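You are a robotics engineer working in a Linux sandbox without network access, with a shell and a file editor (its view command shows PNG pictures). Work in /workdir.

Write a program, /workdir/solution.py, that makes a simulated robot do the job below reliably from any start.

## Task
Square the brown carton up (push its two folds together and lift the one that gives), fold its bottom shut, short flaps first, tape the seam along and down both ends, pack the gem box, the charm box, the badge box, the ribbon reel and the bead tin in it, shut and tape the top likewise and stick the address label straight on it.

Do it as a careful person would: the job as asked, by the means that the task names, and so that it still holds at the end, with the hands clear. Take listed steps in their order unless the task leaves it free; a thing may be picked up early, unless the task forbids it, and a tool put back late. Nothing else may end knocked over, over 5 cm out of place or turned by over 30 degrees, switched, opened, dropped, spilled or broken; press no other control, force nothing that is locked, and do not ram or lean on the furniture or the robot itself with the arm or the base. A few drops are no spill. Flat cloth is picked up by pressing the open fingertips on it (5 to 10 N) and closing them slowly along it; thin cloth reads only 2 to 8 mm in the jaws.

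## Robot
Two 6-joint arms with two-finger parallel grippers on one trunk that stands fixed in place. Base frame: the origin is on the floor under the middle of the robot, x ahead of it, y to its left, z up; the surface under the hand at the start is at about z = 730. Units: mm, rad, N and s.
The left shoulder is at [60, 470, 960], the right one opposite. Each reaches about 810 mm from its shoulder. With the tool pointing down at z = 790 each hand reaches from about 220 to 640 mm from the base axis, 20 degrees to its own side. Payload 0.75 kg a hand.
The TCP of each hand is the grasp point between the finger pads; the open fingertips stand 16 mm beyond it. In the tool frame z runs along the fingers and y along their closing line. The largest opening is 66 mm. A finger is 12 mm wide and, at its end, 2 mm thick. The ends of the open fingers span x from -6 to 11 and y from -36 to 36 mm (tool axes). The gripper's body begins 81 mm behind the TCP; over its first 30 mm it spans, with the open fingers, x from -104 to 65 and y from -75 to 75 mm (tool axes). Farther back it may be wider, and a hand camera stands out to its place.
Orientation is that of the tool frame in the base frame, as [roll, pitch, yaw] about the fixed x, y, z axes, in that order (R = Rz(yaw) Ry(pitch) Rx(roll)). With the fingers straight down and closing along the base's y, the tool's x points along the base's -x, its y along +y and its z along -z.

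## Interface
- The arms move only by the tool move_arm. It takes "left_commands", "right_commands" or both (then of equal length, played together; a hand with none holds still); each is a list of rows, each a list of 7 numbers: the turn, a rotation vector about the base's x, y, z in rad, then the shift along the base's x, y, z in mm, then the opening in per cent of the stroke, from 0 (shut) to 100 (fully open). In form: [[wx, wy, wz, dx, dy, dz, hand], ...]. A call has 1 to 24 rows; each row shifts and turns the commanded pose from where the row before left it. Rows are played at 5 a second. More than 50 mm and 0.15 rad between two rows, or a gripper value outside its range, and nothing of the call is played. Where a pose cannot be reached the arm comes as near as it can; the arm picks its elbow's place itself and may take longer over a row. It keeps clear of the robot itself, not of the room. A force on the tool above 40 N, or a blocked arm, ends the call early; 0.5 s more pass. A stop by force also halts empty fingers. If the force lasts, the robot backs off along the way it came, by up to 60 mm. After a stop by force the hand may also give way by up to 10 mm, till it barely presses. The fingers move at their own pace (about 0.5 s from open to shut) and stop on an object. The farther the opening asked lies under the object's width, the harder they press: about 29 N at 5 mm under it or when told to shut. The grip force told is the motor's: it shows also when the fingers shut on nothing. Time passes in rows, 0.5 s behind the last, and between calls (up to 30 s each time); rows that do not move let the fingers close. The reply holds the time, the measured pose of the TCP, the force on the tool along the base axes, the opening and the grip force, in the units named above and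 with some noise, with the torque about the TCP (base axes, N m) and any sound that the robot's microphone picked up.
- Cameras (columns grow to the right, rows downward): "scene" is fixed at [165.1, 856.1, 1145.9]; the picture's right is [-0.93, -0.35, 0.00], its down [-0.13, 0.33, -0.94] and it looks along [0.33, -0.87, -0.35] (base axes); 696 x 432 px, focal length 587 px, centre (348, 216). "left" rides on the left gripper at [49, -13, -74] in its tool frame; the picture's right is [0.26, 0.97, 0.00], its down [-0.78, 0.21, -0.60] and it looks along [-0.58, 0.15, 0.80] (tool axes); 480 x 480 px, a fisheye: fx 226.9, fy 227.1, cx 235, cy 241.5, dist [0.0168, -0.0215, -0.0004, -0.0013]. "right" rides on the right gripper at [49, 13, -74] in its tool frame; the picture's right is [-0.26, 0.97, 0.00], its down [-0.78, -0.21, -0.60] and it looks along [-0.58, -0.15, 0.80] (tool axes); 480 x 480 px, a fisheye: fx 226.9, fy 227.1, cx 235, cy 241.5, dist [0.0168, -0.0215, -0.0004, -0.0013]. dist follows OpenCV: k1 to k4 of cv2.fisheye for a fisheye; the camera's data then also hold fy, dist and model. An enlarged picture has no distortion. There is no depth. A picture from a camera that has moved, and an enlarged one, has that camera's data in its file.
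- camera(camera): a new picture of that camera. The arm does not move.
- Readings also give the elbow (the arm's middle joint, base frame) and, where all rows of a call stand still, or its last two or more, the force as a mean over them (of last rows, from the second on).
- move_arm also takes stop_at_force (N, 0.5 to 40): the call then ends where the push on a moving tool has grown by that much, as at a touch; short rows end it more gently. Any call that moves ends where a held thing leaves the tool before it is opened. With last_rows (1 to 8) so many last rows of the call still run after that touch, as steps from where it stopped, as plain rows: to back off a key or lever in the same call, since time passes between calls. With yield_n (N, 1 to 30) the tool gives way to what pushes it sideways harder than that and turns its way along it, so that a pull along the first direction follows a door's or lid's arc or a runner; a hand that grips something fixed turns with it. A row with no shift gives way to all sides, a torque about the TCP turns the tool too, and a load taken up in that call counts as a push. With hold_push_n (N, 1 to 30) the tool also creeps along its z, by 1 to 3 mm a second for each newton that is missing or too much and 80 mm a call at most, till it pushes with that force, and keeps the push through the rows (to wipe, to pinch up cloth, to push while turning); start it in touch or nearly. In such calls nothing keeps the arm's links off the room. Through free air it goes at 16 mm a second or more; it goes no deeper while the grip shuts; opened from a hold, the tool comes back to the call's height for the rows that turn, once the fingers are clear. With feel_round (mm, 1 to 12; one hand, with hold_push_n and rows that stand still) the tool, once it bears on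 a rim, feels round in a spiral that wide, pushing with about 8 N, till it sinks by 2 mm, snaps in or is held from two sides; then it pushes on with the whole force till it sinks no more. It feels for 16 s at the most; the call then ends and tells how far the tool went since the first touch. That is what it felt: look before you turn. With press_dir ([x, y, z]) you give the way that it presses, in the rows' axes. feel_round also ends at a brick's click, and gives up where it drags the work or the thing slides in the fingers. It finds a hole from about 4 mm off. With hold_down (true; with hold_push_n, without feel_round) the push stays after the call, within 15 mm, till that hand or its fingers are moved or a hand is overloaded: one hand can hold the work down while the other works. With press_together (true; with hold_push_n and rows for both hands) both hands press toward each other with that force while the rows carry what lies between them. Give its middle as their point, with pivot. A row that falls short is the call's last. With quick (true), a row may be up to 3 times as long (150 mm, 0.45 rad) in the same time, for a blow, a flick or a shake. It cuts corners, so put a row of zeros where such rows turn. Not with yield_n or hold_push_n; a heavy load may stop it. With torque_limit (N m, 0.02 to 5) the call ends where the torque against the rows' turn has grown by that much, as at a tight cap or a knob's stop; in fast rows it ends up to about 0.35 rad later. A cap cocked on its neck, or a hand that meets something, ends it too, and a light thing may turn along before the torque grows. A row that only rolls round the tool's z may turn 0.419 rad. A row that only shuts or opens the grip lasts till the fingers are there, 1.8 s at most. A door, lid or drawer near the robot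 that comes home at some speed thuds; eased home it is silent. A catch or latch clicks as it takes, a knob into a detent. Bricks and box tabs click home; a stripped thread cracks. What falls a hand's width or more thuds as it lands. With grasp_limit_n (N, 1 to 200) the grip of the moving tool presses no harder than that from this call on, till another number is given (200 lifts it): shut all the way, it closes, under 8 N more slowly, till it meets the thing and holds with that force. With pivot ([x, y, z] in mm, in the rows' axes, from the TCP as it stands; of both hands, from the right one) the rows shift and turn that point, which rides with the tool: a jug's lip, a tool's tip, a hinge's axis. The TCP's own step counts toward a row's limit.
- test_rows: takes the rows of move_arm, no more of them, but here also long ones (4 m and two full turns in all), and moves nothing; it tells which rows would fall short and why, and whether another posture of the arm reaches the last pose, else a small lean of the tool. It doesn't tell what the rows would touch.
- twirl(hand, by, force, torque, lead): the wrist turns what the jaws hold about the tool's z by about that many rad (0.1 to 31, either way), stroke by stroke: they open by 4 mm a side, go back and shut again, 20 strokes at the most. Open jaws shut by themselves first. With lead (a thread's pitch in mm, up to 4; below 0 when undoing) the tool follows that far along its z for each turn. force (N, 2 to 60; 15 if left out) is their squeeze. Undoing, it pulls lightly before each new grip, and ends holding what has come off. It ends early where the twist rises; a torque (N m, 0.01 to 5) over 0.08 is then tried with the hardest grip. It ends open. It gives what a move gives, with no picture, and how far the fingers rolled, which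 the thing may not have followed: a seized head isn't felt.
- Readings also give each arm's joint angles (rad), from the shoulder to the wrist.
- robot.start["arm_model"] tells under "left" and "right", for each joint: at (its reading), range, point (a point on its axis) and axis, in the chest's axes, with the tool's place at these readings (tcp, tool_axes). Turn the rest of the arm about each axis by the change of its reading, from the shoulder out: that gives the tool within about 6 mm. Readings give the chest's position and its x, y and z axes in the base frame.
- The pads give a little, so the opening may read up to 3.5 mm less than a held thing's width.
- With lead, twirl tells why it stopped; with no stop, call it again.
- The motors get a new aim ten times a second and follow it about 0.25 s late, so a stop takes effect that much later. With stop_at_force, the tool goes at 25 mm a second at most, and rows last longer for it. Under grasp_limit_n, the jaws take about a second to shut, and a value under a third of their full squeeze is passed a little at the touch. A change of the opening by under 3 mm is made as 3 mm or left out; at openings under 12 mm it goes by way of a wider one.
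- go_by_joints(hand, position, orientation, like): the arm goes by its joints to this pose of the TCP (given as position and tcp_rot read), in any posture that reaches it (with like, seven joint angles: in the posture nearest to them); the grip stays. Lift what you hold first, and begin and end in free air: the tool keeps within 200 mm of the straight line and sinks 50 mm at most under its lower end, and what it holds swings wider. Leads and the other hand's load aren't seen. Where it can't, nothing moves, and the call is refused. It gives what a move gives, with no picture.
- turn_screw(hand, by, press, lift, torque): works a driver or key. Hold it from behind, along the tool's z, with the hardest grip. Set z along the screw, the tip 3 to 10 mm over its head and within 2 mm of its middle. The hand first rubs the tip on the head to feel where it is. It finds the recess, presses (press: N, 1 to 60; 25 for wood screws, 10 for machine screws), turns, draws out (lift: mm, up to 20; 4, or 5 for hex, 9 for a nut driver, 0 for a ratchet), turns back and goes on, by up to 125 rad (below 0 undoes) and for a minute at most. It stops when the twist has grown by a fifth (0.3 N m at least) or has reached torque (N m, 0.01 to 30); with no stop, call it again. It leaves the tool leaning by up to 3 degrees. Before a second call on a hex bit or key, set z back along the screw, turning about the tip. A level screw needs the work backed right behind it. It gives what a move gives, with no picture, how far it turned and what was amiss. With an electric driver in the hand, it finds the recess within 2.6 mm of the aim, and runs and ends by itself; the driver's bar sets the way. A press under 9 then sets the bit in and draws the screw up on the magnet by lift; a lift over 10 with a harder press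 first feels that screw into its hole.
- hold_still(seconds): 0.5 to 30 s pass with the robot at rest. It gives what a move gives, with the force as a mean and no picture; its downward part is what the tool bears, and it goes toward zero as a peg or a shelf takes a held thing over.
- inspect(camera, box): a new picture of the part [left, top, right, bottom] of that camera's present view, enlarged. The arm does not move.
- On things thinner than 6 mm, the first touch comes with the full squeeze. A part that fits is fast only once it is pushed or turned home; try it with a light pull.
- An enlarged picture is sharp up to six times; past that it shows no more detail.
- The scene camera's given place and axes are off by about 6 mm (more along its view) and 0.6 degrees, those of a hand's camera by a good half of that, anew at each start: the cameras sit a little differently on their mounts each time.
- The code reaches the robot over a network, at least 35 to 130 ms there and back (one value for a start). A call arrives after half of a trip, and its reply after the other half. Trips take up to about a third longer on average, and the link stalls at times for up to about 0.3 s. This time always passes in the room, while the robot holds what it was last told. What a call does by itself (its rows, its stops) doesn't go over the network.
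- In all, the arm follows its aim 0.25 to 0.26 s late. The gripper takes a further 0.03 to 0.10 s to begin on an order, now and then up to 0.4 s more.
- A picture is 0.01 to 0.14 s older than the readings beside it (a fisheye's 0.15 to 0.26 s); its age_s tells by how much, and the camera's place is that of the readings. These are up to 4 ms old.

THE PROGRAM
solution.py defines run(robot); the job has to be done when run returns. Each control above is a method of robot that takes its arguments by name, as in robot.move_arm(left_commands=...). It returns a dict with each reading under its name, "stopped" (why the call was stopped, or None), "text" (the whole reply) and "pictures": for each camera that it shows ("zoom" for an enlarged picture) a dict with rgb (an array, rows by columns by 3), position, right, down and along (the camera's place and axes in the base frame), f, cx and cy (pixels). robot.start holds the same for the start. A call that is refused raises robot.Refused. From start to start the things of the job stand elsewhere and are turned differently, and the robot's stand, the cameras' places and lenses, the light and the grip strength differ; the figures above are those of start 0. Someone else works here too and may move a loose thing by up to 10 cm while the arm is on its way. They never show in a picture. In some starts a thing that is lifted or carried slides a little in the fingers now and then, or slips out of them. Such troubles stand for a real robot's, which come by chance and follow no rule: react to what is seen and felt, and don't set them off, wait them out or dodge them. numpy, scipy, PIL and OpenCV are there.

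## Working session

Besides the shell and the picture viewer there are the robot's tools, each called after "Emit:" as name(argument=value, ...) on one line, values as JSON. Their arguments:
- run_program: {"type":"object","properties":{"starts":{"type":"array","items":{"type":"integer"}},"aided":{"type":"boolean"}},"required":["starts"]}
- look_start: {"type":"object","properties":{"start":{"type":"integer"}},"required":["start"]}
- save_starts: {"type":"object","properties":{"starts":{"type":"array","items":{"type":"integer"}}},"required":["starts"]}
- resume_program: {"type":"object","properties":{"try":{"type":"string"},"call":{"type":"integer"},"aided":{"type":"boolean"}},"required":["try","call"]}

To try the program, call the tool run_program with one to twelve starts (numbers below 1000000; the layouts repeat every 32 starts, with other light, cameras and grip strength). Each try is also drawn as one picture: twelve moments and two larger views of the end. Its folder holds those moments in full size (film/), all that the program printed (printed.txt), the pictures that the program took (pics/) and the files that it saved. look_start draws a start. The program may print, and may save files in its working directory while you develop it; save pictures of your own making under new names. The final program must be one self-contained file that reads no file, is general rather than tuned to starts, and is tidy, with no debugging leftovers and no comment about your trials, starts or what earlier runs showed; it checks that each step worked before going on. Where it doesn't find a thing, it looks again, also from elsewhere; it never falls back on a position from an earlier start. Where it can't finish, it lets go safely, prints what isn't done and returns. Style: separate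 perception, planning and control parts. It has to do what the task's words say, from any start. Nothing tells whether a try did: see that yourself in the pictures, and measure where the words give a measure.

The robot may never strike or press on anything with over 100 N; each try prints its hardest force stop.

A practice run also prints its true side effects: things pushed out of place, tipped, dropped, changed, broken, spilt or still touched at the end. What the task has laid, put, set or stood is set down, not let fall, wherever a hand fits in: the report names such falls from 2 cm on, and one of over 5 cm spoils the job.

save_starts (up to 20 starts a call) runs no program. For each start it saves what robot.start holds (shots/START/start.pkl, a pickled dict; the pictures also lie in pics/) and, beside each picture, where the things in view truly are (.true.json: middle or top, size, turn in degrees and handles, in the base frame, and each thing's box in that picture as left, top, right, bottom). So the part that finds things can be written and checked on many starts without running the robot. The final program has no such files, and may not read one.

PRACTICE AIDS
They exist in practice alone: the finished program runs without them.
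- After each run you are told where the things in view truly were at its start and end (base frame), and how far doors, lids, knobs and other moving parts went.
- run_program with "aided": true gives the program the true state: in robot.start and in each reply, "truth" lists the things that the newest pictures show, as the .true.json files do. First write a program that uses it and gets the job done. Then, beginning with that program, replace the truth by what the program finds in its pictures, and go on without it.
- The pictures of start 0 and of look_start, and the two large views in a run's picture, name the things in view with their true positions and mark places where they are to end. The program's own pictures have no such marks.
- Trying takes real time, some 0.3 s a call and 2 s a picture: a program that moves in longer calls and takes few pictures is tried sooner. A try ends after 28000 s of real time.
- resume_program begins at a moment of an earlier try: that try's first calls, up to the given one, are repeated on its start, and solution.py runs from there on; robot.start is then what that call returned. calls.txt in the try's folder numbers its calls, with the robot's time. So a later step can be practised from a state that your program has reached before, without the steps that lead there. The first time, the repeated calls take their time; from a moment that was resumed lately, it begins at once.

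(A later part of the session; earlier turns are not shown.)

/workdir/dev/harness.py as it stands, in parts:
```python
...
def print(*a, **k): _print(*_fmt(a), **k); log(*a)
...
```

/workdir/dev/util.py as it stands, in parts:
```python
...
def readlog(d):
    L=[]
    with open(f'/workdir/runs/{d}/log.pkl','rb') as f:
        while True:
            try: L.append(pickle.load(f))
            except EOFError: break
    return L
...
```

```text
truly, parts that move: brown carton back bottom flap turns from 90 (shut) to 0 (open) degrees: 0 at the start, -2.1 to 90.4 on the way, 90 at the end; brown carton back wall turns from 90 (shut) to 0 (open) degrees: 178 at the start, 46.1 to 178 on the way, 87.7 at the end; brown carton front bottom flap turns from 90 (shut) to 0 (open) degrees: 0 at the start, -1.5 to 90.4 on the way, 90 at the end; brown carton left bottom flap turns from 90 (shut) to 0 (open) degrees: 0 at the start, 0 to 157.2 on the way, 89.7 at the end; brown carton left wall turns from 90 (shut) to 0 (open) degrees: 2 at the start, 2 to 133.9 on the way, 92.3 at the end; brown carton back top flap turns from 90 (shut) to 0 (open) degrees: 0 at the start, -1.4 to 90.5 on the way, 90.1 at the end; brown carton front top flap turns from 90 (shut) to 0 (open) degrees: 0 at the start, 0 to 90.4 on the way, 90.3 at the end; brown carton right bottom flap turns from 90 (shut) to 0 (open) degrees: -0 at the start, -0 to 155.3 on the way, 89.7 at the end
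thing left the tool <shut_carton:2273 fold_short_flaps:2113>
   gun 0.94 [ 1.4 -0.4 -1.2]
   tape + + + + + + + + + + + + + 10 10
== tape 279 (cpu 3) [411 -73 149  93]
turn [430.6 -27.6] 13.6
== turn 312 (cpu 1) [429 -27  71  88]
spot [420  30 135 128  37  41  43]
the bead tin is not where it was; backing off
     at [442] pack_item:2357 take_item:2304 update:1853
== pack 525 (cpu 4) [421  29 135  87]
spot [425 -60 148 110  25  20  52  31  48  32  27  64]
   short [ 3.9  4.4 -0.8] [-4.5  1.9 -0.2]
   [557] STOP stopped in row 1 (left hand): the held thing left the tool <shut_carton:2273 fold_short_flaps:2113>
   gun 0.91 [-2.9 -0.8  1.4]
   tape + + + + + + + + + + + + + + +
== tape2 667 (cpu 3) [430 -70 150  88]
label -40.0 35.0 1
   [675] STOP right hand out of reach, approached as far as the arm can: row 6 (row 6: the arm would meet the robot's body; short by 4.0 mm and  <stick_label:2444 take_label:2380 go:1755>
   [676] STOP right hand out of reach, approached as far as the arm can: row 1 (row 1: the arm would meet the robot's body; short by 33.0 mm and <stick_label:2444 take_label:2381>
a move ended early; backing off
     at [676] stick_label:2444 take_label:2381 move:1651
label -40.0 35.0 1
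   [698] STOP right hand out of reach, approached as far as the arm can: row 6 (row 6: the arm would meet the robot's body; short by 7.0 mm and  <stick_label:2444 take_label:2380 go:1755>
   [699] STOP right hand out of reach, approached as far as the arm can: row 1 (row 1: the arm would meet the robot's body; short by 36.0 mm and <stick_label:2444 take_label:2381>
a move ended early; backing off
     at [699] stick_label:2444 take_label:2381 move:1651
label -40.0 35.0 1
   [721] STOP right hand out of reach, approached as far as the arm can: row 6 (row 6: the arm would meet the robot's body; short by 5.0 mm and  <stick_label:2444 take_label:2380 go:1755>
   [722] STOP right hand out of reach, approached as far as the arm can: row 1 (row 1: the arm would meet the robot's body; short by 34.0 mm and <stick_label:2444 take_label:2381>
a move ended early; backing off
     at [722] stick_label:2444 take_label:2381 move:1651
label -40.0 35.0 1
   [744] STOP right hand out of reach, approached as far as the arm can: row 6 (row 6: the arm would meet the robot's body; short by 7.0 mm and  <stick_label:2444 take_label:2380 go:1755>
a move ended early; backing off
     at [744] stick_label:2444 take_label:2380 fly:1766 go:1755 swing:1716
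FAILED Stuck('a move ended early')

start 103: the program ran to its end; ended at 1131 s after 696 calls; force stops 0; side effects: none; picture: runs/097_start103/film.png
truly, at the start (base frame, mm): gem box middle [396.0, 229.0, 744.0], turned -23.0 degrees; brown carton inside top [377.0, 25.0, 808.0], turned -104.0 degrees; charm box middle [651.0, 185.0, 745.0], turned 30.0 degrees; badge box middle [578.0, 360.0, 742.0], turned 158.0 degrees; ribbon reel middle [338.0, 322.0, 744.0], turned 28.0 degrees; bead tin middle [498.0, 259.0, 743.0], turned 176.0 degrees; address label middle [564.0, -560.0, 805.0], turned -68.0 degrees; brown carton back bottom flap middle [298.0, -110.0, 741.0], turned to 0.0 degrees (shut 90.0, open 0.0); brown carton back wall middle [380.0, -130.0, 741.0], turned to 178.0 degrees (shut 90.0, open 0.0); brown carton back top flap middle [461.0, -149.0, 741.0], turned to 0.0 degrees (shut 90.0, open 0.0); brown carton front bottom flap middle [334.0, 36.0, 732.0], turned to 0.0 degrees (shut 90.0, open 0.0); brown carton left bottom flap middle [346.0, 69.0, 738.0], turned to 0.0 degrees (shut 90.0, open 0.0); brown carton left wall middle [423.0, 50.0, 738.0], turned to 2.0 degrees (shut 90.0, open 0.0); brown carton front top flap middle [497.0, -4.0, 732.0], turned to 0.0 degrees (shut 90.0, open 0.0); brown carton left top flap middle [501.0, 31.0, 738.0], turned to 0.0 degrees (shut 90.0, open 0.0); red tape gun middle [449.0, -381.0, 759.0], turned 2.0 degrees
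truly, at the end (base frame, mm): brown carton middle [455.0, -4.0, 777.0], turned -28.0 degrees; address label middle [407.0, -103.0, 825.0], turned 62.0 degrees; brown carton left top flap middle [353.0, -37.0, 819.0], turned to 90.0 degrees (shut 90.0, open 0.0); brown carton back top flap middle [399.0, -104.0, 823.0], turned to 90.3 degrees (shut 90.0, open 0.0); brown carton back wall middle [381.0, -138.0, 777.0], turned to 89.3 degrees (shut 90.0, open 0.0); brown carton left wall middle [319.0, -18.0, 777.0], turned to 90.7 degrees (shut 90.0, open 0.0); brown carton front top flap middle [437.0, -37.0, 823.0], turned to 90.3 degrees (shut 90.0, open 0.0); red tape gun middle [456.0, -386.0, 759.0], turned 1.0 degrees
truly, parts that move: brown carton back bottom flap turns from 90 (shut) to 0 (open) degrees: 0 at the start, -2.6 to 90.5 on the way, 90 at the end; brown carton back wall turns from 90 (shut) to 0 (open) degrees: 178 at the start, 45 to 178 on the way, 89.3 at the end; brown carton back top flap turns from 90 (shut) to 0 (open) degrees: 0 at the start, -1.9 to 90.4 on the way, 90.3 at the end; brown carton front bottom flap turns from 90 (shut) to 0 (open) degrees: 0 at the start, -1.9 to 90.5 on the way, 90 at the end; brown carton left bottom flap turns from 90 (shut) to 0 (open) degrees: 0 at the start, 0 to 155 on the way, 89.7 at the end; brown carton left wall turns from 90 (shut) to 0 (open) degrees: 2 at the start, 2 to 135 on the way, 90.7 at the end; brown carton front top flap turns from 90 (shut) to 0 (open) degrees: 0 at the start, 0 to 90.4 on the way, 90.3 at the end; brown carton left top flap turns from 90 (shut) to 0 (open) degrees: 0 at the start, 0 to 154.3 on the way, 90 at the end
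== survey 85 (cpu 15) [414  17 -14   2]
   table 730.6 E 239 gun [ 446.8 -379.4] label [ 559.9 -561.2   21.9] shares [8.8 8.8 9.3 9.6 9.5 8.7 9.1 9.1]
== square 141 (cpu 4) [487  54  -7  91]
spot [425 -75 148 108  51  29  25  32  35  54  57  59  48  37]
== stand 163 (cpu 2) [418 -69 148  84]
   short [1.2 2.6 1.6] [-7.6  2.5  0.1]
   [171] STOP stopped in row 1 (right hand): the held thing left the tool <shut_carton:2273 fold_short_flaps:2113>
   gun 0.86 [-1.  -0.2  4.2]
   tape + + + + + + + + + + + + + 9 8
== tape 277 (cpu 5) [413 -89 150  91]
turn [433.  -43.5] 18.34
== turn 308 (cpu 1) [434 -43  70  91]
spot [345  30 120  51  28  43  66  20]
== pack 490 (cpu 15) [345  32 120  89]
spot [425 -60 148 108  51  22  24  33  47  33  28  65]
   short [3.5 4.  1.9] [-3.7  2.7 -0.3]
   [520] STOP stopped in row 3 (right hand): the held thing left the tool <shut_carton:2273 fold_short_flaps:2113>
   gun 0.73 [-2.  -0.8  2.4]
   tape + + + + + + + + + + + + + + +
== tape2 627 (cpu 3) [415 -71 152  89]
label -20.0 25.0 1
   label [-4.6  3.5 -0.1 16.9] 0.76
   label on top [-5.  33.7  0.2]
== label 696 (cpu 1) [417 -71 152  89]

start 112: the program ran to its end; ended at 1185 s after 749 calls; force stops 0; side effects: none; picture: runs/097_start112/film.png
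truly, at the start (base frame, mm): brown carton middle [438.0, 46.0, 732.0], turned -83.0 degrees; gem box middle [333.0, 238.0, 744.0], turned -107.0 degrees; brown carton inside top [399.0, 41.0, 808.0], turned -83.0 degrees; charm box middle [577.0, 395.0, 745.0], turned -19.0 degrees; badge box middle [404.0, 423.0, 742.0], turned 88.0 degrees; ribbon reel middle [479.0, 414.0, 744.0], turned 102.0 degrees; bead tin middle [479.0, 310.0, 743.0], turned -2.0 degrees; address label middle [484.0, -440.0, 805.0], turned -78.0 degrees; label feeder middle [509.0, -435.0, 767.0], turned -78.0 degrees; folded blue t-shirt middle [365.0, -910.0, 761.0], turned -89.0 degrees; folded blue t-shirt middle [375.0, -905.0, 740.0], turned -91.0 degrees; blue t-shirt middle [643.0, -869.0, 761.0], its own corners (two of the hem, then the upper outer ends) [[657.0, -903.0, 737.0], [660.0, -876.0, 731.0], [728.0, -811.0, 731.0], [542.0, -896.0, 731.0]], the middle of its top edge [625.0, -825.0, 732.0], 21% lying open; red tape gun middle [499.0, -281.0, 759.0], turned 2.0 degrees; brown carton left wall middle [434.0, 81.0, 738.0], turned to 2.0 degrees (shut 90.0, open 0.0); brown carton left top flap middle [513.0, 91.0, 738.0], turned to 0.0 degrees (shut 90.0, open 0.0); brown carton left bottom flap middle [354.0, 71.0, 738.0], turned to 0.0 degrees (shut 90.0, open 0.0)
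truly, at the end (base frame, mm): brown carton middle [463.0, -4.0, 777.0], turned -28.0 degrees; address label middle [413.0, -101.0, 825.0], turned 62.0 degrees; brown carton left top flap middle [358.0, -38.0, 819.0], turned to 90.0 degrees (shut 90.0, open 0.0); brown carton back top flap middle [404.0, -104.0, 823.0], turned to 90.3 degrees (shut 90.0, open 0.0); brown carton back wall middle [386.0, -137.0, 777.0], turned to 87.8 degrees (shut 90.0, open 0.0); brown carton left wall middle [325.0, -19.0, 777.0], turned to 92.2 degrees (shut 90.0, open 0.0); brown carton front top flap middle [445.0, -38.0, 823.0], turned to 90.3 degrees (shut 90.0, open 0.0); red tape gun middle [504.0, -292.0, 759.0], turned 2.0 degrees; label feeder middle [509.0, -435.0, 767.0], turned -78.0 degrees
truly, parts that move: brown carton left wall turns from 90 (shut) to 0 (open) degrees: 2 at the start, 2 to 134 on the way, 92.2 at the end; brown carton left top flap turns from 90 (shut) to 0 (open) degrees: 0 at the start, 0 to 156 on the way, 90 at the end; brown carton left bottom flap turns from 90 (shut) to 0 (open) degrees: 0 at the start, -1.4 to 154.3 on the way, 89.7 at the end; brown carton right bottom flap turns from 90 (shut) to 0 (open) degrees: -0 at the start, -0 to 156.9 on the way, 89.7 at the end; brown carton right wall turns from 90 (shut) to 0 (open) degrees: 2 at the start, 2 to 95.2 on the way, 92.2 at the end; brown carton back bottom flap turns from 90 (shut) to 0 (open) degrees: 0 at the start, -1.9 to 90.3 on the way, 90 at the end; brown carton back wall turns from 90 (shut) to 0 (open) degrees: 178 at the start, 46 to 178 on the way, 87.8 at the end; brown carton back top flap turns from 90 (shut) to 0 (open) degrees: 0 at the start, -2.4 to 90.4 on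 the way, 90.3 at the end
== survey 85 (cpu 16) [440  45   7   2]
   table 732.4 E 293 gun [ 499.1 -280.9] label [ 482.8 -441.3   12. ] shares [ 9.4  9.6  9.5  8.9 10.   9.7  9.8 10. ]
== square 140 (cpu 3) [510  70  -5  89]
spot [425 -75 148  54  28  29  44  31  35  54  58  59  48  36]
== stand 162 (cpu 1) [437 -87 149  80]
   short [2.3 3.6 0.5] [-8.5  3.5  1.6]
   gun 0.95 [ 10.3  -1.  -12.2]
   tape + + + + + + + + + + + + + 7 7
== tape 271 (cpu 3) [ 431 -101  145   93]
turn [450.8 -56.4] 13.64
== turn 301 (cpu 1) [448 -53  69  88]
spot [405  30 120  57  40  23  53  22]
the badge box was missed; backing off
     at [373] pack_item:2357 take_item:2314
the badge box is not where it was; backing off
     at [395] pack_item:2357 take_item:2304 update:1853
== pack 536 (cpu 6) [405  30 119  87]
spot [425 -60 148  54  40  24  42  34  47  33  28  65]
   short [ 4.1  5.6 -1.3] [-7.   2.7 -0.1]
   [569] STOP stopped in row 2 (right hand): the held thing left the tool <shut_carton:2273 fold_short_flaps:2113>
   gun 0.94 [ 15.9  -0.7 -17.2]
   tape + + + + + + + + + + + + + + +
== tape2 677 (cpu 3) [424 -72 152  88]
label -20.0 25.0 1
   label [-0.9  1.3 -0.1 17.9] 0.97
   label on top [-4.3 31.4  0.1]
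== label 749 (cpu 1) [424 -72 152  87]
```

```bash
cd /workdir; ls; wc -l src/*.py; ls runs | tail -20
```

```text
__pycache__
dev
last.sh
mont.py
pics
runs
shots
solution.py
src
start0
tab.py
   204 src/a_kin.py
   307 src/b_shapes.py
   118 src/c_cam.py
   111 src/d_cal.py
   240 src/e_see.py
   121 src/g_route.py
   399 src/h_plan.py
   228 src/k_ctl.py
   206 src/m_crew.py
   534 src/n_job.py
  2468 total
095_start73
095_start75
095_start76
095_start77
095_start78
095_start79
095_start80
096_start71
097_start103
097_start112
097_start81
097_start82
097_start83
097_start87
097_start88
097_start89
097_start91
097_start92
097_start93
097_start94
```

```bash
cd /workdir/src; sed -n 1,121p g_route.py; grep -n "ROBOT_BODY" *.py
```

```text
# ---------------------------------------------------------------- planning: ways through the room
class Stuck(Exception):
    """A step cannot be carried out."""


class Slipped(Stuck):
    """Something has left the fingers."""


REST = vec(0.1, -0.45, 2.05, 0.0, 1.2, 0.0)


def clearance(points, solids):
    return min((s.distance(points).min() for s in solids), default=999.0)


def arm_points(side, q, load):
    T, joints, _ = chain(side, q)
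    under_forearm = np.linspace(joints[3], joints[2], 5) - 30 * UP
    return np.vstack([apply(T, load), under_forearm])


def hand_solids(T):
    return [block((-28, 26), (-62, 62), (-73, 16), T), block((-116, 63), (-76, 76), (-137, -70), T),
            block((-45, 45), (-45, 45), (-250, -137), T)]


def forearm(side, q):
    elbow, wrist = chain(side, q)[1][2:4]
    return block((-30, 30), (-30, 30), (0, FORE), pose(frame(wrist - elbow, np.cross(UP, wrist - elbow)), elbow))


def raised(side, q, by):
    T = chain(side, q)[0]
    back = unit((shoulder(side) - T[:3, 3]) * (1, 1, 0))
    higher = joints_for(side, shift(by * (UP + 0.5 * back)) @ T, q)
    if higher is None or room(higher) < 0.03 or np.abs(higher - q).max() > 0.9:
        return q - vec(0, by / 450, 0, 0, 0, 0)
    return higher


def route(side, q0, q1, solids, load):
    """Postures by which an arm gets from q0 to q1 with its hand, and what it holds, clear of some solids."""
    free = lambda q: clearance(arm_points(side, q, load), solids)
    ends = free(q0), free(q1)
    wanted = np.clip(min(ends) - 3, 0, 20)
    ups = [(raised(side, q0, h), raised(side, q1, h)) for h in (70.0, 160.0)]
    ways = [[]] + [way for a, b in ups for way in ([a], [b], [a, b])]
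    a, b = ups[1]
    for bend in (REST[4], 0.3):
        home = [np.r_[REST[:3], q[3], bend * np.sign(q[4]), q[5]] for q in (q0, q1)]
        ways += [[a, *home, b], [a, (a + home[0]) / 2, (b + home[1]) / 2, b]]
    tried = []
    for way in ways:
        stops = [q0, *way, q1]
        room_left = np.array([free(q) for a, b in zip(stops, stops[1:]) for q in np.linspace(a, b, 2 + int(np.abs(b - a).max() / 0.1))])
        if room_left.min() >= wanted:
            return stops[1:]
        tried.append(((np.maximum(wanted - room_left, 0) ** 2).sum(), room_left.min(), stops[1:]))
    _, least, stops = min(tried, key=lambda t: t[0])
    if least < min(0.0, *ends) - 7:
        raise Stuck('no clear way for the %s hand' % side)
    return stops


def choose(options, margins, enough):
    """The first option whose margins are all enough, or else the one that lacks least; also its least margin."""
    best, chosen = np.inf, None
    for option in options:
        lack, least = 0.0, np.inf
        for m in margins(option):
            lack, least = lack + max(enough - m, 0) ** 3, min(least, m)
            if lack >= best:
                break
        else:
            best, chosen = lack, (option, least)
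            if not lack:
                break
    return chosen


def swept(poses, points=hand_points()):
    return np.vstack([apply(T, points) for T in poses])


def margin(side, poses, solids=(), points=hand_points()):
    """How well a hand can follow a path, in mm: its clearance, with 150 mm for each rad that its joints have left."""
    joints = 150 * best_posture(side, poses)[1]
    return joints if joints < -50 else min(joints, clearance(swept(poses, points), solids))


def by_cost(*choices):
    """All combinations from some lists of (value, cost), the cheapest first."""
    combined = sorted(itertools.product(*choices), key=lambda c: sum(cost for _, cost in c))
    return [tuple(value for value, _ in c) for c in combined]


def around(middle, reach, step, cost=1.0):
    """Values round a middle, each with a cost that grows with its distance from there."""
    return [(middle + d, cost * (d / reach) ** 2) for d in np.arange(-reach, reach + 1e-6, step)]


def aimed(side, eye, target, roll, dip=0.0):
    """The tool pose whose camera stands at `eye` and has `target` in the free part of its picture."""
    z = unit(np.asarray(target, float) - eye)
    out = unit((np.asarray(eye) - shoulder(side)) * (1, 1, 0))
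    return tip_at(frame(z, np.cross(UP, out)) @ rz(roll) @ ry(dip), eye, (49, -13 * SIDE[side], -74))


def outlook(side, target, distance, rise, turn, solids, load):
    """A tool pose to look at a target from: about `rise` degrees above it, `turn` degrees round from the shoulder."""
    home = heading(shoulder(side) - target)

    def pose_for(turn, rise, distance, roll):
        eye = target + distance * rz(home + turn) @ vec(cs(rise), 0, sn(rise))
        return aimed(side, eye, target, roll, 12)

    options = by_cost(around(turn, 60, 20, 2), around(rise, 24, 12), around(distance, 50, 50), around(0, 60, 30))
    return pose_for(*choose(options, lambda o: [margin(side, [pose_for(*o)], solids, load)], 25)[0])
b_shapes.py:78:ROBOT_BODY = block((-300, 192), (-700, 700), (0, 845))
b_shapes.py:307:        return [ROBOT_BODY, self.board] + [s for t in things for s in t.solids()]
h_plan.py:320:    return choose(ways, lambda way: [margin('left', way, [ROBOT_BODY])], 20)[0]
h_plan.py:330:        yield margin('left', way, [ROBOT_BODY])
```

```bash
cd /workdir/src; grep -n "^def \|^class " n_job.py h_plan.py; sed -n '/^def take_label/,/^def lay_label/p' n_job.py; sed -n '/^def label_grip/,$p' h_plan.py
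```

```text
n_job.py:4:def both(make):
n_job.py:8:def along(K, *force):
n_job.py:12:def persist(crew, step, *args, sides=tuple(SIDE)):
n_job.py:25:def drag_flat(crew, spot):
n_job.py:38:def pin_ledge(crew, C):
n_job.py:55:def open_folds(crew):
n_job.py:77:def square_carton(crew):
n_job.py:90:def carry_carton(crew, K, rise):
n_job.py:109:def lead_carton(crew, way, end, rise):
n_job.py:130:def stand_at_best(crew, spots, margins, rise, enough=8, or_else=None):
n_job.py:152:def stand_for_shutting(crew, rise, open_ends=True):
n_job.py:157:def fold_short_flaps(crew):
n_job.py:191:def hold_down(crew, K):
n_job.py:200:def fold_long_flaps(crew):
n_job.py:243:def take_gun(crew):
n_job.py:264:def tape_seam(crew):
n_job.py:319:def taped(crew):
n_job.py:335:def shut_carton(crew, rise):
n_job.py:349:def turn_over(crew):
n_job.py:363:def take_item(crew, item):
n_job.py:387:def put_in(crew, item, held):
n_job.py:415:def pack_item(crew, item):
n_job.py:431:def pack(crew):
n_job.py:438:def take_label(crew):
n_job.py:457:def draw_off(crew, lay):
n_job.py:468:def lay_label(crew):
n_job.py:506:def stick_label(crew):
n_job.py:526:def run(robot):
h_plan.py:4:def other(side):
h_plan.py:8:def above(T, height):
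h_plan.py:12:def drawn_back(T, length):
h_plan.py:16:def drag_pose(C, side, height):
h_plan.py:23:def ledge_pose(C, height):
h_plan.py:28:def ledge_way_out(C):
h_plan.py:32:def fold_pose(C, wall, out=0.0):
h_plan.py:40:def squaring_spot(world):
h_plan.py:59:def on_flap(half, hinge, bend, r):
h_plan.py:64:def end_pose(K, side, inward, up, across=26.0, tilt=20.0):
h_plan.py:71:def short_flap_path(K, side):
h_plan.py:81:def short_flap_exit(K, side):
h_plan.py:85:def left_on_top(K, x, y, up):
h_plan.py:89:def anvil_path(K):
h_plan.py:94:def near_flap_pose(K, bend, out=0.0, up=0.0, x=45.0):
h_plan.py:99:def far_flap_pose(K, bend, out=0.0, up=0.0):
h_plan.py:104:def hold_pose(K, up):
h_plan.py:109:def side_hold_pose(K, up):
h_plan.py:118:def roller_pose(K, held, s, z, lean, leeway=0):
h_plan.py:135:def gun_path(G, solids):
h_plan.py:142:def shutting_margins(world, K, rise, open_ends):
h_plan.py:164:def shutting_spots(world, rise):
h_plan.py:169:def packing_spots(world):
h_plan.py:175:def kept_up(poses, body, table, height):
h_plan.py:180:def carrying(world, K1, lift, sides):
h_plan.py:206:def clamp_pose(side, wall, level, tilt, angle):
h_plan.py:219:class Lead:
h_plan.py:245:def turning_over(world):
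h_plan.py:259:def sliding(world, K1):
h_plan.py:275:def berth(K, item):
h_plan.py:280:def item_grip(item, lean, skew=0.0, tilt=0.0):
h_plan.py:286:def shaft(K, wall, bends):
h_plan.py:292:def lowering_path(K, item, held, tilt, lean, inward, lift, nod):
h_plan.py:306:def lowering(carton, item, held, packed):
h_plan.py:323:def packing_margins(world, K, taken=None, putting=True):
h_plan.py:335:def picking(item, solids):
h_plan.py:355:def label_grip(yaw):
h_plan.py:360:def dipped(L, tilt):
h_plan.py:365:def label_place(K, half):
h_plan.py:369:def labelling(world):
h_plan.py:386:def dabbing(world, place, mate):
def take_label(crew):
    """Pinch the end of the label that stands out from the feeder, and peel it off."""
    world, label = crew.world, crew.world.label
    crew.find(label, ('right', 220, 65, -30), ('right', 220, 50, 40))
    yaw, tilt, label.half = labelling(world)
    note('label', yaw, tilt, label.half)
    L = label.T @ shift(label.hub)
    away = lambda x, z=0: dipped(L @ shift(-x, 0, z), tilt) @ label_grip(yaw)
    crew.fly('right', away(60, 60), away(35), away(0))
    crew.move(right=away(35), grip={'right': 30})
    crew.settle('right')
    crew.move(right=away(0), step=8)
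    crew.settle('right')
    crew.fingers(right=0)
    crew.hold('right', label, inv(label_grip(yaw)), away(0))
    crew.move(right=away(5, 30), step=5)
    crew.move(right=away(5, 120), step=15)


def draw_off(crew, lay):
    """Draw the open fingers off the laid label; where it clings to the lower one, peel that off more steeply."""
    for tilt in (30, 55, 70):
        crew.move(right=lay(0, 10, tilt), step=6, turn=0.08)
        crew.move(right=lay(30, 20, tilt), step=4)
        log('   drawn', tilt, crew.arm['right'].lag)
        if np.linalg.norm(crew.arm['right'].lag) < 12:
            return crew.move(right=lay(60, 80, tilt))
    raise Stuck('the label clings to the fingers')


def lay_label(crew):
def label_grip(yaw):
    """The tool's pose in the label's axes, with the fingertips just over its near end."""
    return tip_at(rz(yaw) @ frame((1, 0, 0), UP), (Label.HELD, -0.35 * yaw, 0))


def dipped(L, tilt):
    """A label's pose, tilted about the line at which it is held."""
    return L @ pose(ry(tilt), (Label.HELD, 0, 0)) @ shift(-Label.HELD, 0, 0)


def label_place(K, half):
    return K @ shift(0, 33 * half, TOP)


def labelling(world):
    """The right hand's yaw on the label, its tilt at the feeder and the half of the top for the label."""
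    K, L = world.carton.K, world.label.T @ shift(world.label.hub)
    solids = world.solids() + [world.top]
    rest = world.solids(world.label, world.carton) + [world.top]

    def margins(option):
        yaw, tilt, half = option
        take, lay = dipped(L, tilt) @ label_grip(yaw), dipped(label_place(K, half), 30) @ label_grip(yaw)
        yield margin('right', [drawn_back(take, 60), take, above(take, 120)], rest, hand_points(30))
        yield margin('right', [above(lay, 90), above(lay, 8), drawn_back(above(lay, 8), 50)], rest, hand_points(26))
        yield clearance(swept([take, above(lay, 8)], HAND_BODY), solids) + 5

    options = by_cost(around(0, 50, 10), around(25, 10, 5, 0.3), [(1, 0), (-1, 0.2)])
    return choose(options, margins, 20)[0]


def dabbing(world, place, mate):
    """A function that gives the shut left hand's pose at some height over a place along the label."""
    home = heading(place[:3, 3] - shoulder('left'))

    def dab(yaw, tilt):
        R = rz(home + yaw) @ frame((sn(tilt), 0, -cs(tilt)), (0, 1, 0))
        return lambda x, height: tip_at(R, apply(place, (x, 0, height)), (7, 0, 16))

    def margins(option):
        at = dab(*option)
        yield margin('left', [at(42, 60), at(42, 0), at(-48, 0), at(-48, 60)], world.solids(world.carton, world.label))
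        yield clearance(apply(at(42, 0), hand_points(0)), hand_solids(mate))

    return dab(*choose(by_cost(around(0, 40, 20), around(35, 20, 10)), margins, 25)[0])
```

```bash
cd /workdir/dev; cat > g1.py <<'E'
import sys,re
from u2 import *
for run in sys.argv[1:]:
    L=readlog(run)
    print('==',run,len(L))
    for n,name,kw,r in L[-60:]:
        t=r.get('text','') if isinstance(r,dict) else str(r)
        if 'body' in t or 'short' in t:
            print(n,name,np.round(r['right_position']),np.round(r['right_joint angles'],2),np.round(r['right_elbow']),[l for l in t.split('\n') if 'body' in l or 'short' in l])
E
python3 g1.py 097_start81 097_start87 097_start94 2>&1 | cut -c1-420 | head -40; sed -n 60,100p ../src/b_shapes.py
```

```text
== 097_start81 710
654 move_arm [ 229. -564.  865.] [ 0.26  0.01  0.    2.62 -0.82  1.15 -1.71] [ 122. -454. 1259.] ["right hand out of reach, approached as far as the arm can: row 4 (row 4: the arm would meet the robot's body; short by 3.0 mm and 0.07 rad)"]
655 move_arm [ 230. -563.  861.] [ 0.26  0.03  0.    2.62 -0.83  1.13 -1.71] [ 127. -452. 1258.] ["right hand out of reach, approached as far as the arm can: row 1 (row 1: the arm would meet the robot's body; short by 27.0 mm and 0.017 rad)"]
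677 move_arm [ 229. -563.  865.] [ 0.26  0.01  0.    2.62 -0.82  1.15 -1.72] [ 121. -454. 1259.] ["right hand out of reach, approached as far as the arm can: row 4 (row 4: the arm would meet the robot's body; short by 4.0 mm and 0.087 rad)"]
678 move_arm [ 229. -563.  858.] [ 0.26  0.05  0.    2.62 -0.83  1.13 -1.7 ] [ 132. -451. 1257.] ["right hand out of reach, approached as far as the arm can: row 1 (row 1: the arm would meet the robot's body; short by 23.0 mm and 0.017 rad)"]
700 move_arm [ 230. -563.  865.] [ 0.26  0.01  0.    2.62 -0.83  1.15 -1.71] [ 122. -453. 1259.] ["right hand out of reach, approached as far as the arm can: row 4 (row 4: the arm would meet the robot's body; short by 3.0 mm and 0.07 rad)"]
701 move_arm [ 242. -564.  839.] [ 0.25  0.15  0.    2.6  -0.88  1.07 -1.63] [ 161. -445. 1248.] ["right hand out of reach, approached as far as the arm can: row 2 (row 2: the arm would meet the robot's body; short by 32.0 mm and 0.0 rad)"]
702 move_arm [ 194. -615.  814.] [-0.59  0.02  0.    2.55 -0.33  0.77 -1.66] [ 115. -507. 1259.] ["right hand out of reach, approached as far as the arm can: row 10 (row 10: the arm would meet the robot's body; short by 4.0 mm and 0.07 rad)"]
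== 097_start87 823
767 move_arm [ 207. -573.  871.] [ 0.21  0.07  0.    2.6  -0.76  1.26 -1.67] [ 139. -453. 1255.] ["right hand out of reach, approached as far as the arm can: row 3 (row 3: the arm would meet the robot's body; short by 6.0 mm and 0.122 rad)"]
768 move_arm [ 208. -573.  868.] [ 0.21  0.09  0.    2.59 -0.77  1.25 -1.68] [ 144. -452. 1253.] ["right hand out of reach, approached as far as the arm can: row 1 (row 1: the arm would meet the robot's body; short by 28.0 mm and 0.017 rad)"]
790 move_arm [ 208. -572.  872.] [ 0.22  0.07  0.    2.6  -0.76  1.27 -1.67] [ 139. -452. 1255.] ["right hand out of reach, approached as far as the arm can: row 3 (row 3: the arm would meet the robot's body; short by 5.0 mm and 0.105 rad)"]
791 move_arm [ 208. -572.  871.] [ 0.22  0.08  0.    2.6  -0.77  1.26 -1.68] [ 140. -452. 1255.] ["right hand out of reach, approached as far as the arm can: row 1 (row 1: the arm would meet the robot's body; short by 33.0 mm and 0.017 rad)"]
813 move_arm [ 208. -573.  872.] [ 0.21  0.07  0.    2.6  -0.76  1.26 -1.67] [ 137. -453. 1255.] ["right hand out of reach, approached as far as the arm can: row 3 (row 3: the arm would meet the robot's body; short by 5.0 mm and 0.122 rad)"]
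814 move_arm [ 208. -573.  872.] [ 0.22  0.07  0.    2.6  -0.76  1.26 -1.68] [ 139. -453. 1255.] ["right hand out of reach, approached as far as the arm can: row 1 (row 1: the arm would meet the robot's body; short by 35.0 mm and 0.017 rad)"]
== 097_start94 752
698 move_arm [ 256. -502.  866.] [ 0.59  0.05  0.    2.59 -0.83  1.18 -1.9 ] [ 123. -428. 1256.] ["right hand out of reach, approached as far as the arm can: row 6 (row 6: the arm would meet the robot's body; short by 7.0 mm and 0.122 rad)"]
699 move_arm [ 256. -502.  865.] [ 0.59  0.05  0.    2.6  -0.83  1.17 -1.89] [ 123. -428. 1256.] ["right hand out of reach, approached as far as the arm can: row 1 (row 1: the arm would meet the robot's body; short by 36.0 mm and 0.017 rad)"]
721 move_arm [ 257. -502.  865.] [ 0.59  0.06  0.    2.59 -0.84  1.17 -1.9 ] [ 124. -427. 1256.] ["right hand out of reach, approached as far as the arm can: row 6 (row 6: the arm would meet the robot's body; short by 5.0 mm and 0.105 rad)"]
722 move_arm [ 258. -501.  865.] [ 0.6   0.06  0.    2.6  -0.84  1.17 -1.9 ] [ 124. -427. 1256.] ["right hand out of reach, approached as far as the arm can: row 1 (row 1: the arm would meet the robot's body; short by 34.0 mm and 0.017 rad)"]
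744 move_arm [ 256. -503.  865.] [ 0.59  0.05  0.    2.6  -0.83  1.17 -1.89] [ 122. -429. 1257.] ["right hand out of reach, approached as far as the arm can: row 6 (row 6: the arm would meet the robot's body; short by 7.0 mm and 0.14 rad)"]


def bounds(solids, T):
    pts = apply(inv(T), points_of(solids))
    return block(*zip(pts.min(0), pts.max(0)), T)


def on_table(x, y, yaw, z=TABLE):
    return pose(rz(yaw), (x, y, z))


def yaw_of(T):
    return heading(T[:3, 0])


STROKE = 66.0
HAND_BODY = points_of([block((-21, 17), (-76, 76), (-97, -73)), block((-116, -65), (-26, 26), (-137, -95)),
                       block((17, 63), (-28, 28), (-92, -70)), block((-40, 35), (-36, 36), (-215, -97))], 13)
ROBOT_BODY = block((-300, 192), (-700, 700), (0, 845))


def finger_points(opening):
    """Points on each of the two fingers, in the tool's axes."""
    cuts = ((16, (-4, 7), (0, 2)), (0, (-10, 10), (1, 9)), (-16, (-16, 14), (3, 16)), (-32, (-22, 20), (4, 23)),
            (-48, (-28, 26), (5, 26)), (-62, (-25, 22), (5, 30)))
    return [np.array([(x, s * (opening / 2 + y), z) for z, xs, ys in cuts for x in xs for y in ys]) for s in (1, -1)]


def hand_points(opening=STROKE):
    return np.vstack([*finger_points(opening), HAND_BODY])


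BOARD = 3.5
LONG, SHORT = 110.0, 75.0
LONG_HINGE, SHORT_HINGE, LONG_FLAP, SHORT_FLAP = 46.0, 42.0, 75.0, 71.0
OPEN, SHUT = (0.0, 0.0, 0.0, 0.0), (90.0, 90.0, 90.0, 90.0)
TOP, ON_FLAPS, ON_BOTTOM, FLOOR = LONG_HINGE + BOARD, LONG_HINGE + LONG_FLAP, 47.0, -39.5


def carton_solids(K, wall, upper=OPEN, lower=OPEN):
    """Walls and flaps. K is the middle, with x along the seam and z out of an opening; `wall` is the angle between
```

```bash
cd /workdir/dev; cat > g2.py <<'E'
import sys,re,glob,os
from u2 import *
import u2
S=u2.S if hasattr(u2,'S') else None
print([n for n in dir(u2) if not n.startswith('_')][:200])
E
python3 g2.py | cut -c1-1500; sed -n 1,40p u2.py
```

```text
['Arm', 'BEND', 'BERTHS', 'BOARD', 'CARTON_OUTLOOKS', 'CLAMP', 'CLAMP_STYLES', 'COLOURS', 'Carton', 'Crew', 'DOWN_NEAR_END', 'FLOOR', 'FORE', 'FRICTION_PLAY', 'GUN_HELD', 'GUN_TAKEN', 'Gun', 'HAND_BODY', 'HAND_LEN', 'HIGH', 'Image', 'Item', 'LONG', 'LONG_FLAP', 'LONG_HINGE', 'LOW', 'Label', 'Lead', 'MATCH_PLANES', 'Match', 'OFF_NEAR_END', 'OFF_TOP', 'ONTO_TOP', 'ON_BOTTOM', 'ON_FLAPS', 'OPEN', 'REST', 'ROBOT_BODY', 'Rig', 'Rotation', 'SHORT', 'SHORT_FLAP', 'SHORT_HINGE', 'SHUT', 'SIDE', 'STEPS', 'STIFFNESS', 'STROKE', 'SURVEY', 'Slipped', 'Solid', 'Stuck', 'TABLE', 'TOP', 'Thing', 'UP', 'UPPER', 'UP_FAR_END', 'View', 'World', 'above', 'aimed', 'along', 'anvil_path', 'anystate', 'apply', 'arm_points', 'around', 'berth', 'best_posture', 'best_views', 'between', 'blend', 'blobs', 'block', 'board_solid', 'both', 'bounds', 'by_cost', 'calibrate', 'calibrated', 'carry_carton', 'carrying', 'carton_solids', 'chain', 'choose', 'clamp_pose', 'clearance', 'contextlib', 'cs', 'cv2', 'dabbing', 'dipped', 'drag_flat', 'drag_pose', 'draw_off', 'drawn_back', 'drum', 'end_pose', 'far_flap_pose', 'features', 'find_edges',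 'finger_edges', 'finger_points', 'fit', 'floats', 'fold_long_flaps', 'fold_pose', 'fold_short_flaps', 'follow', 'forearm', 'frame', 'functools', 'gap', 'gauss_newton', 'glob', 'gun_path', 'hand_points', 'hand_solids', 'heading', 'hold_down', 'hold_pose', 'inv', 'item_grip', 'itertools', 'joints_for', 'json', 'kept_up', 'label_grip', 'label_in_hand', 'label_on_top', 'label_pla
import time,json,glob,pickle,os,sys
for _f in sorted(glob.glob('/workdir/src/[a-y]_*.py')): exec(compile(open(_f).read(),_f,'exec'))
exec('\n'.join(open('/workdir/dev/util.py').read().split('\n')[2:]).replace('def ortho','def ortho0').replace('def grid','def tile'))
np.set_printoptions(precision=2,suppress=True,linewidth=200)
def loadviews(run,name='survey'):
    ds,extra=pickle.load(open(f'/workdir/runs/{run}/{name}.pkl','rb')); out=[]
    for d in ds:
        v=View.__new__(View); v.__dict__.update(d); v.tints={}; out.append(v)
    return out,extra
def calibrated(run):
    f=f'/tmp/cal2_{run}.pkl'; V,T=loadviews(run)
    if not os.path.exists(f): pickle.dump(calibrate(V),open(f,'wb'))
    c,marks,n=pickle.load(open(f,'rb')); T['marks']=marks
    for v in V: v.on_tool=c[v.side][1]; v.tool=chain(v.side,v.q+c[v.side][0])[0]; v.T=v.tool@v.on_tool
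    for s in SIDE:
        W=[v for v in V if v.side==s]; w=table_white(W)
        for v in W: v.white=w
    return V,T,c
def overlay(v,parts,crop=None,s=3,step=4,base=None):
    im=cv2.resize(v.rgb if base is None else np.dstack([(np.clip(v.tint(base),0,1)*255).astype(np.uint8)]*3),None,fx=s,fy=s,interpolation=cv2.INTER_CUBIC); A=[]
    for col,so in parts.items():
        k,own,n=outline(v,so,step)
        if not len(k): continue
        px=(v.project(placed(so,k,own))+0.5)*s-0.5; A.append(px)
        for p in px: cv2.circle(im,tuple(np.round(p).astype(int).tolist()),1,(0,255,0),-1)
    if crop and A:
        A=np.vstack(A); c=((A.min(0)+A.max(0))/2).astype(int); c=np.clip(c,crop//2,480*s-crop//2); im=im[c[1]-crop//2:c[1]+crop//2,c[0]-crop//2:c[0]+crop//2]
    return im
class _Unp(pickle.Unpickler):
    def persistent_load(self,n): return None if n=='log' else globals()[n]
    def find_class(self,m,n): return globals()[n] if n in globals() and not m.startswith(('numpy','scipy','builtins')) else super().find_class(m,n)
def state(run,step): return _Unp(open(f'/workdir/runs/{run}/state_{step}.pkl','rb')).load()[2]
def anystate(run):
    f=sorted(glob.glob(f'/workdir/runs/{run}/state_*.pkl')) or sorted(glob.glob('/workdir/runs/*_%s/state_*.pkl'%run.split('_')[1]))[-1:]
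    return _Unp(open(f[0],'rb')).load()[2]
class views:
    def __init__(self,run):
        self.c=anystate(run); self.f=picfiles(run); self.L={}; last={}
        for n,name,kw,r in readlog(run):
            last={**last,**r}
```

```bash
cd /workdir/runs; grep -l "robot's body" */calls.txt 2>/dev/null | head; ls 097_start81 | head -20; head -c 600 097_start81/calls.txt
```

```text
calls.txt
film
film.png
log.pkl
log.txt
pics
printed.txt
solution.py
src.py
state_pack.key
state_pack.pkl
state_square.key
state_square.pkl
state_stand.key
state_stand.pkl
state_survey.key
state_survey.pkl
state_tape.key
state_tape.pkl
state_tape2.key
1 1.6 s hold_still
2 2.4 s go_by_joints
3 4.0 s move_arm
4 4.9 s go_by_joints
5 7.1 s move_arm
6 8.2 s hold_still
7 8.3 s camera
8 10.0 s move_arm
9 11.1 s hold_still
10 11.2 s camera
11 13.2 s move_arm
12 14.3 s hold_still
13 14.4 s camera
14 16.3 s move_arm
15 17.4 s hold_still
16 17.6 s camera
17 20.0 s move_arm
18 21.1 s hold_still
19 21.2 s camera
20 23.9 s move_arm
21 25.0 s hold_still
22 25.1 s camera
23 27.5 s move_arm
24 28.6 s hold_still
25 28.7 s camera
26 30.4 s move_arm
27 31.4 s hold_still
28 31.6 s camera
29 35.4 s move_arm
30 36.5 s hold_still
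31 36.6 s camera
32 41.9 s move_ar
```

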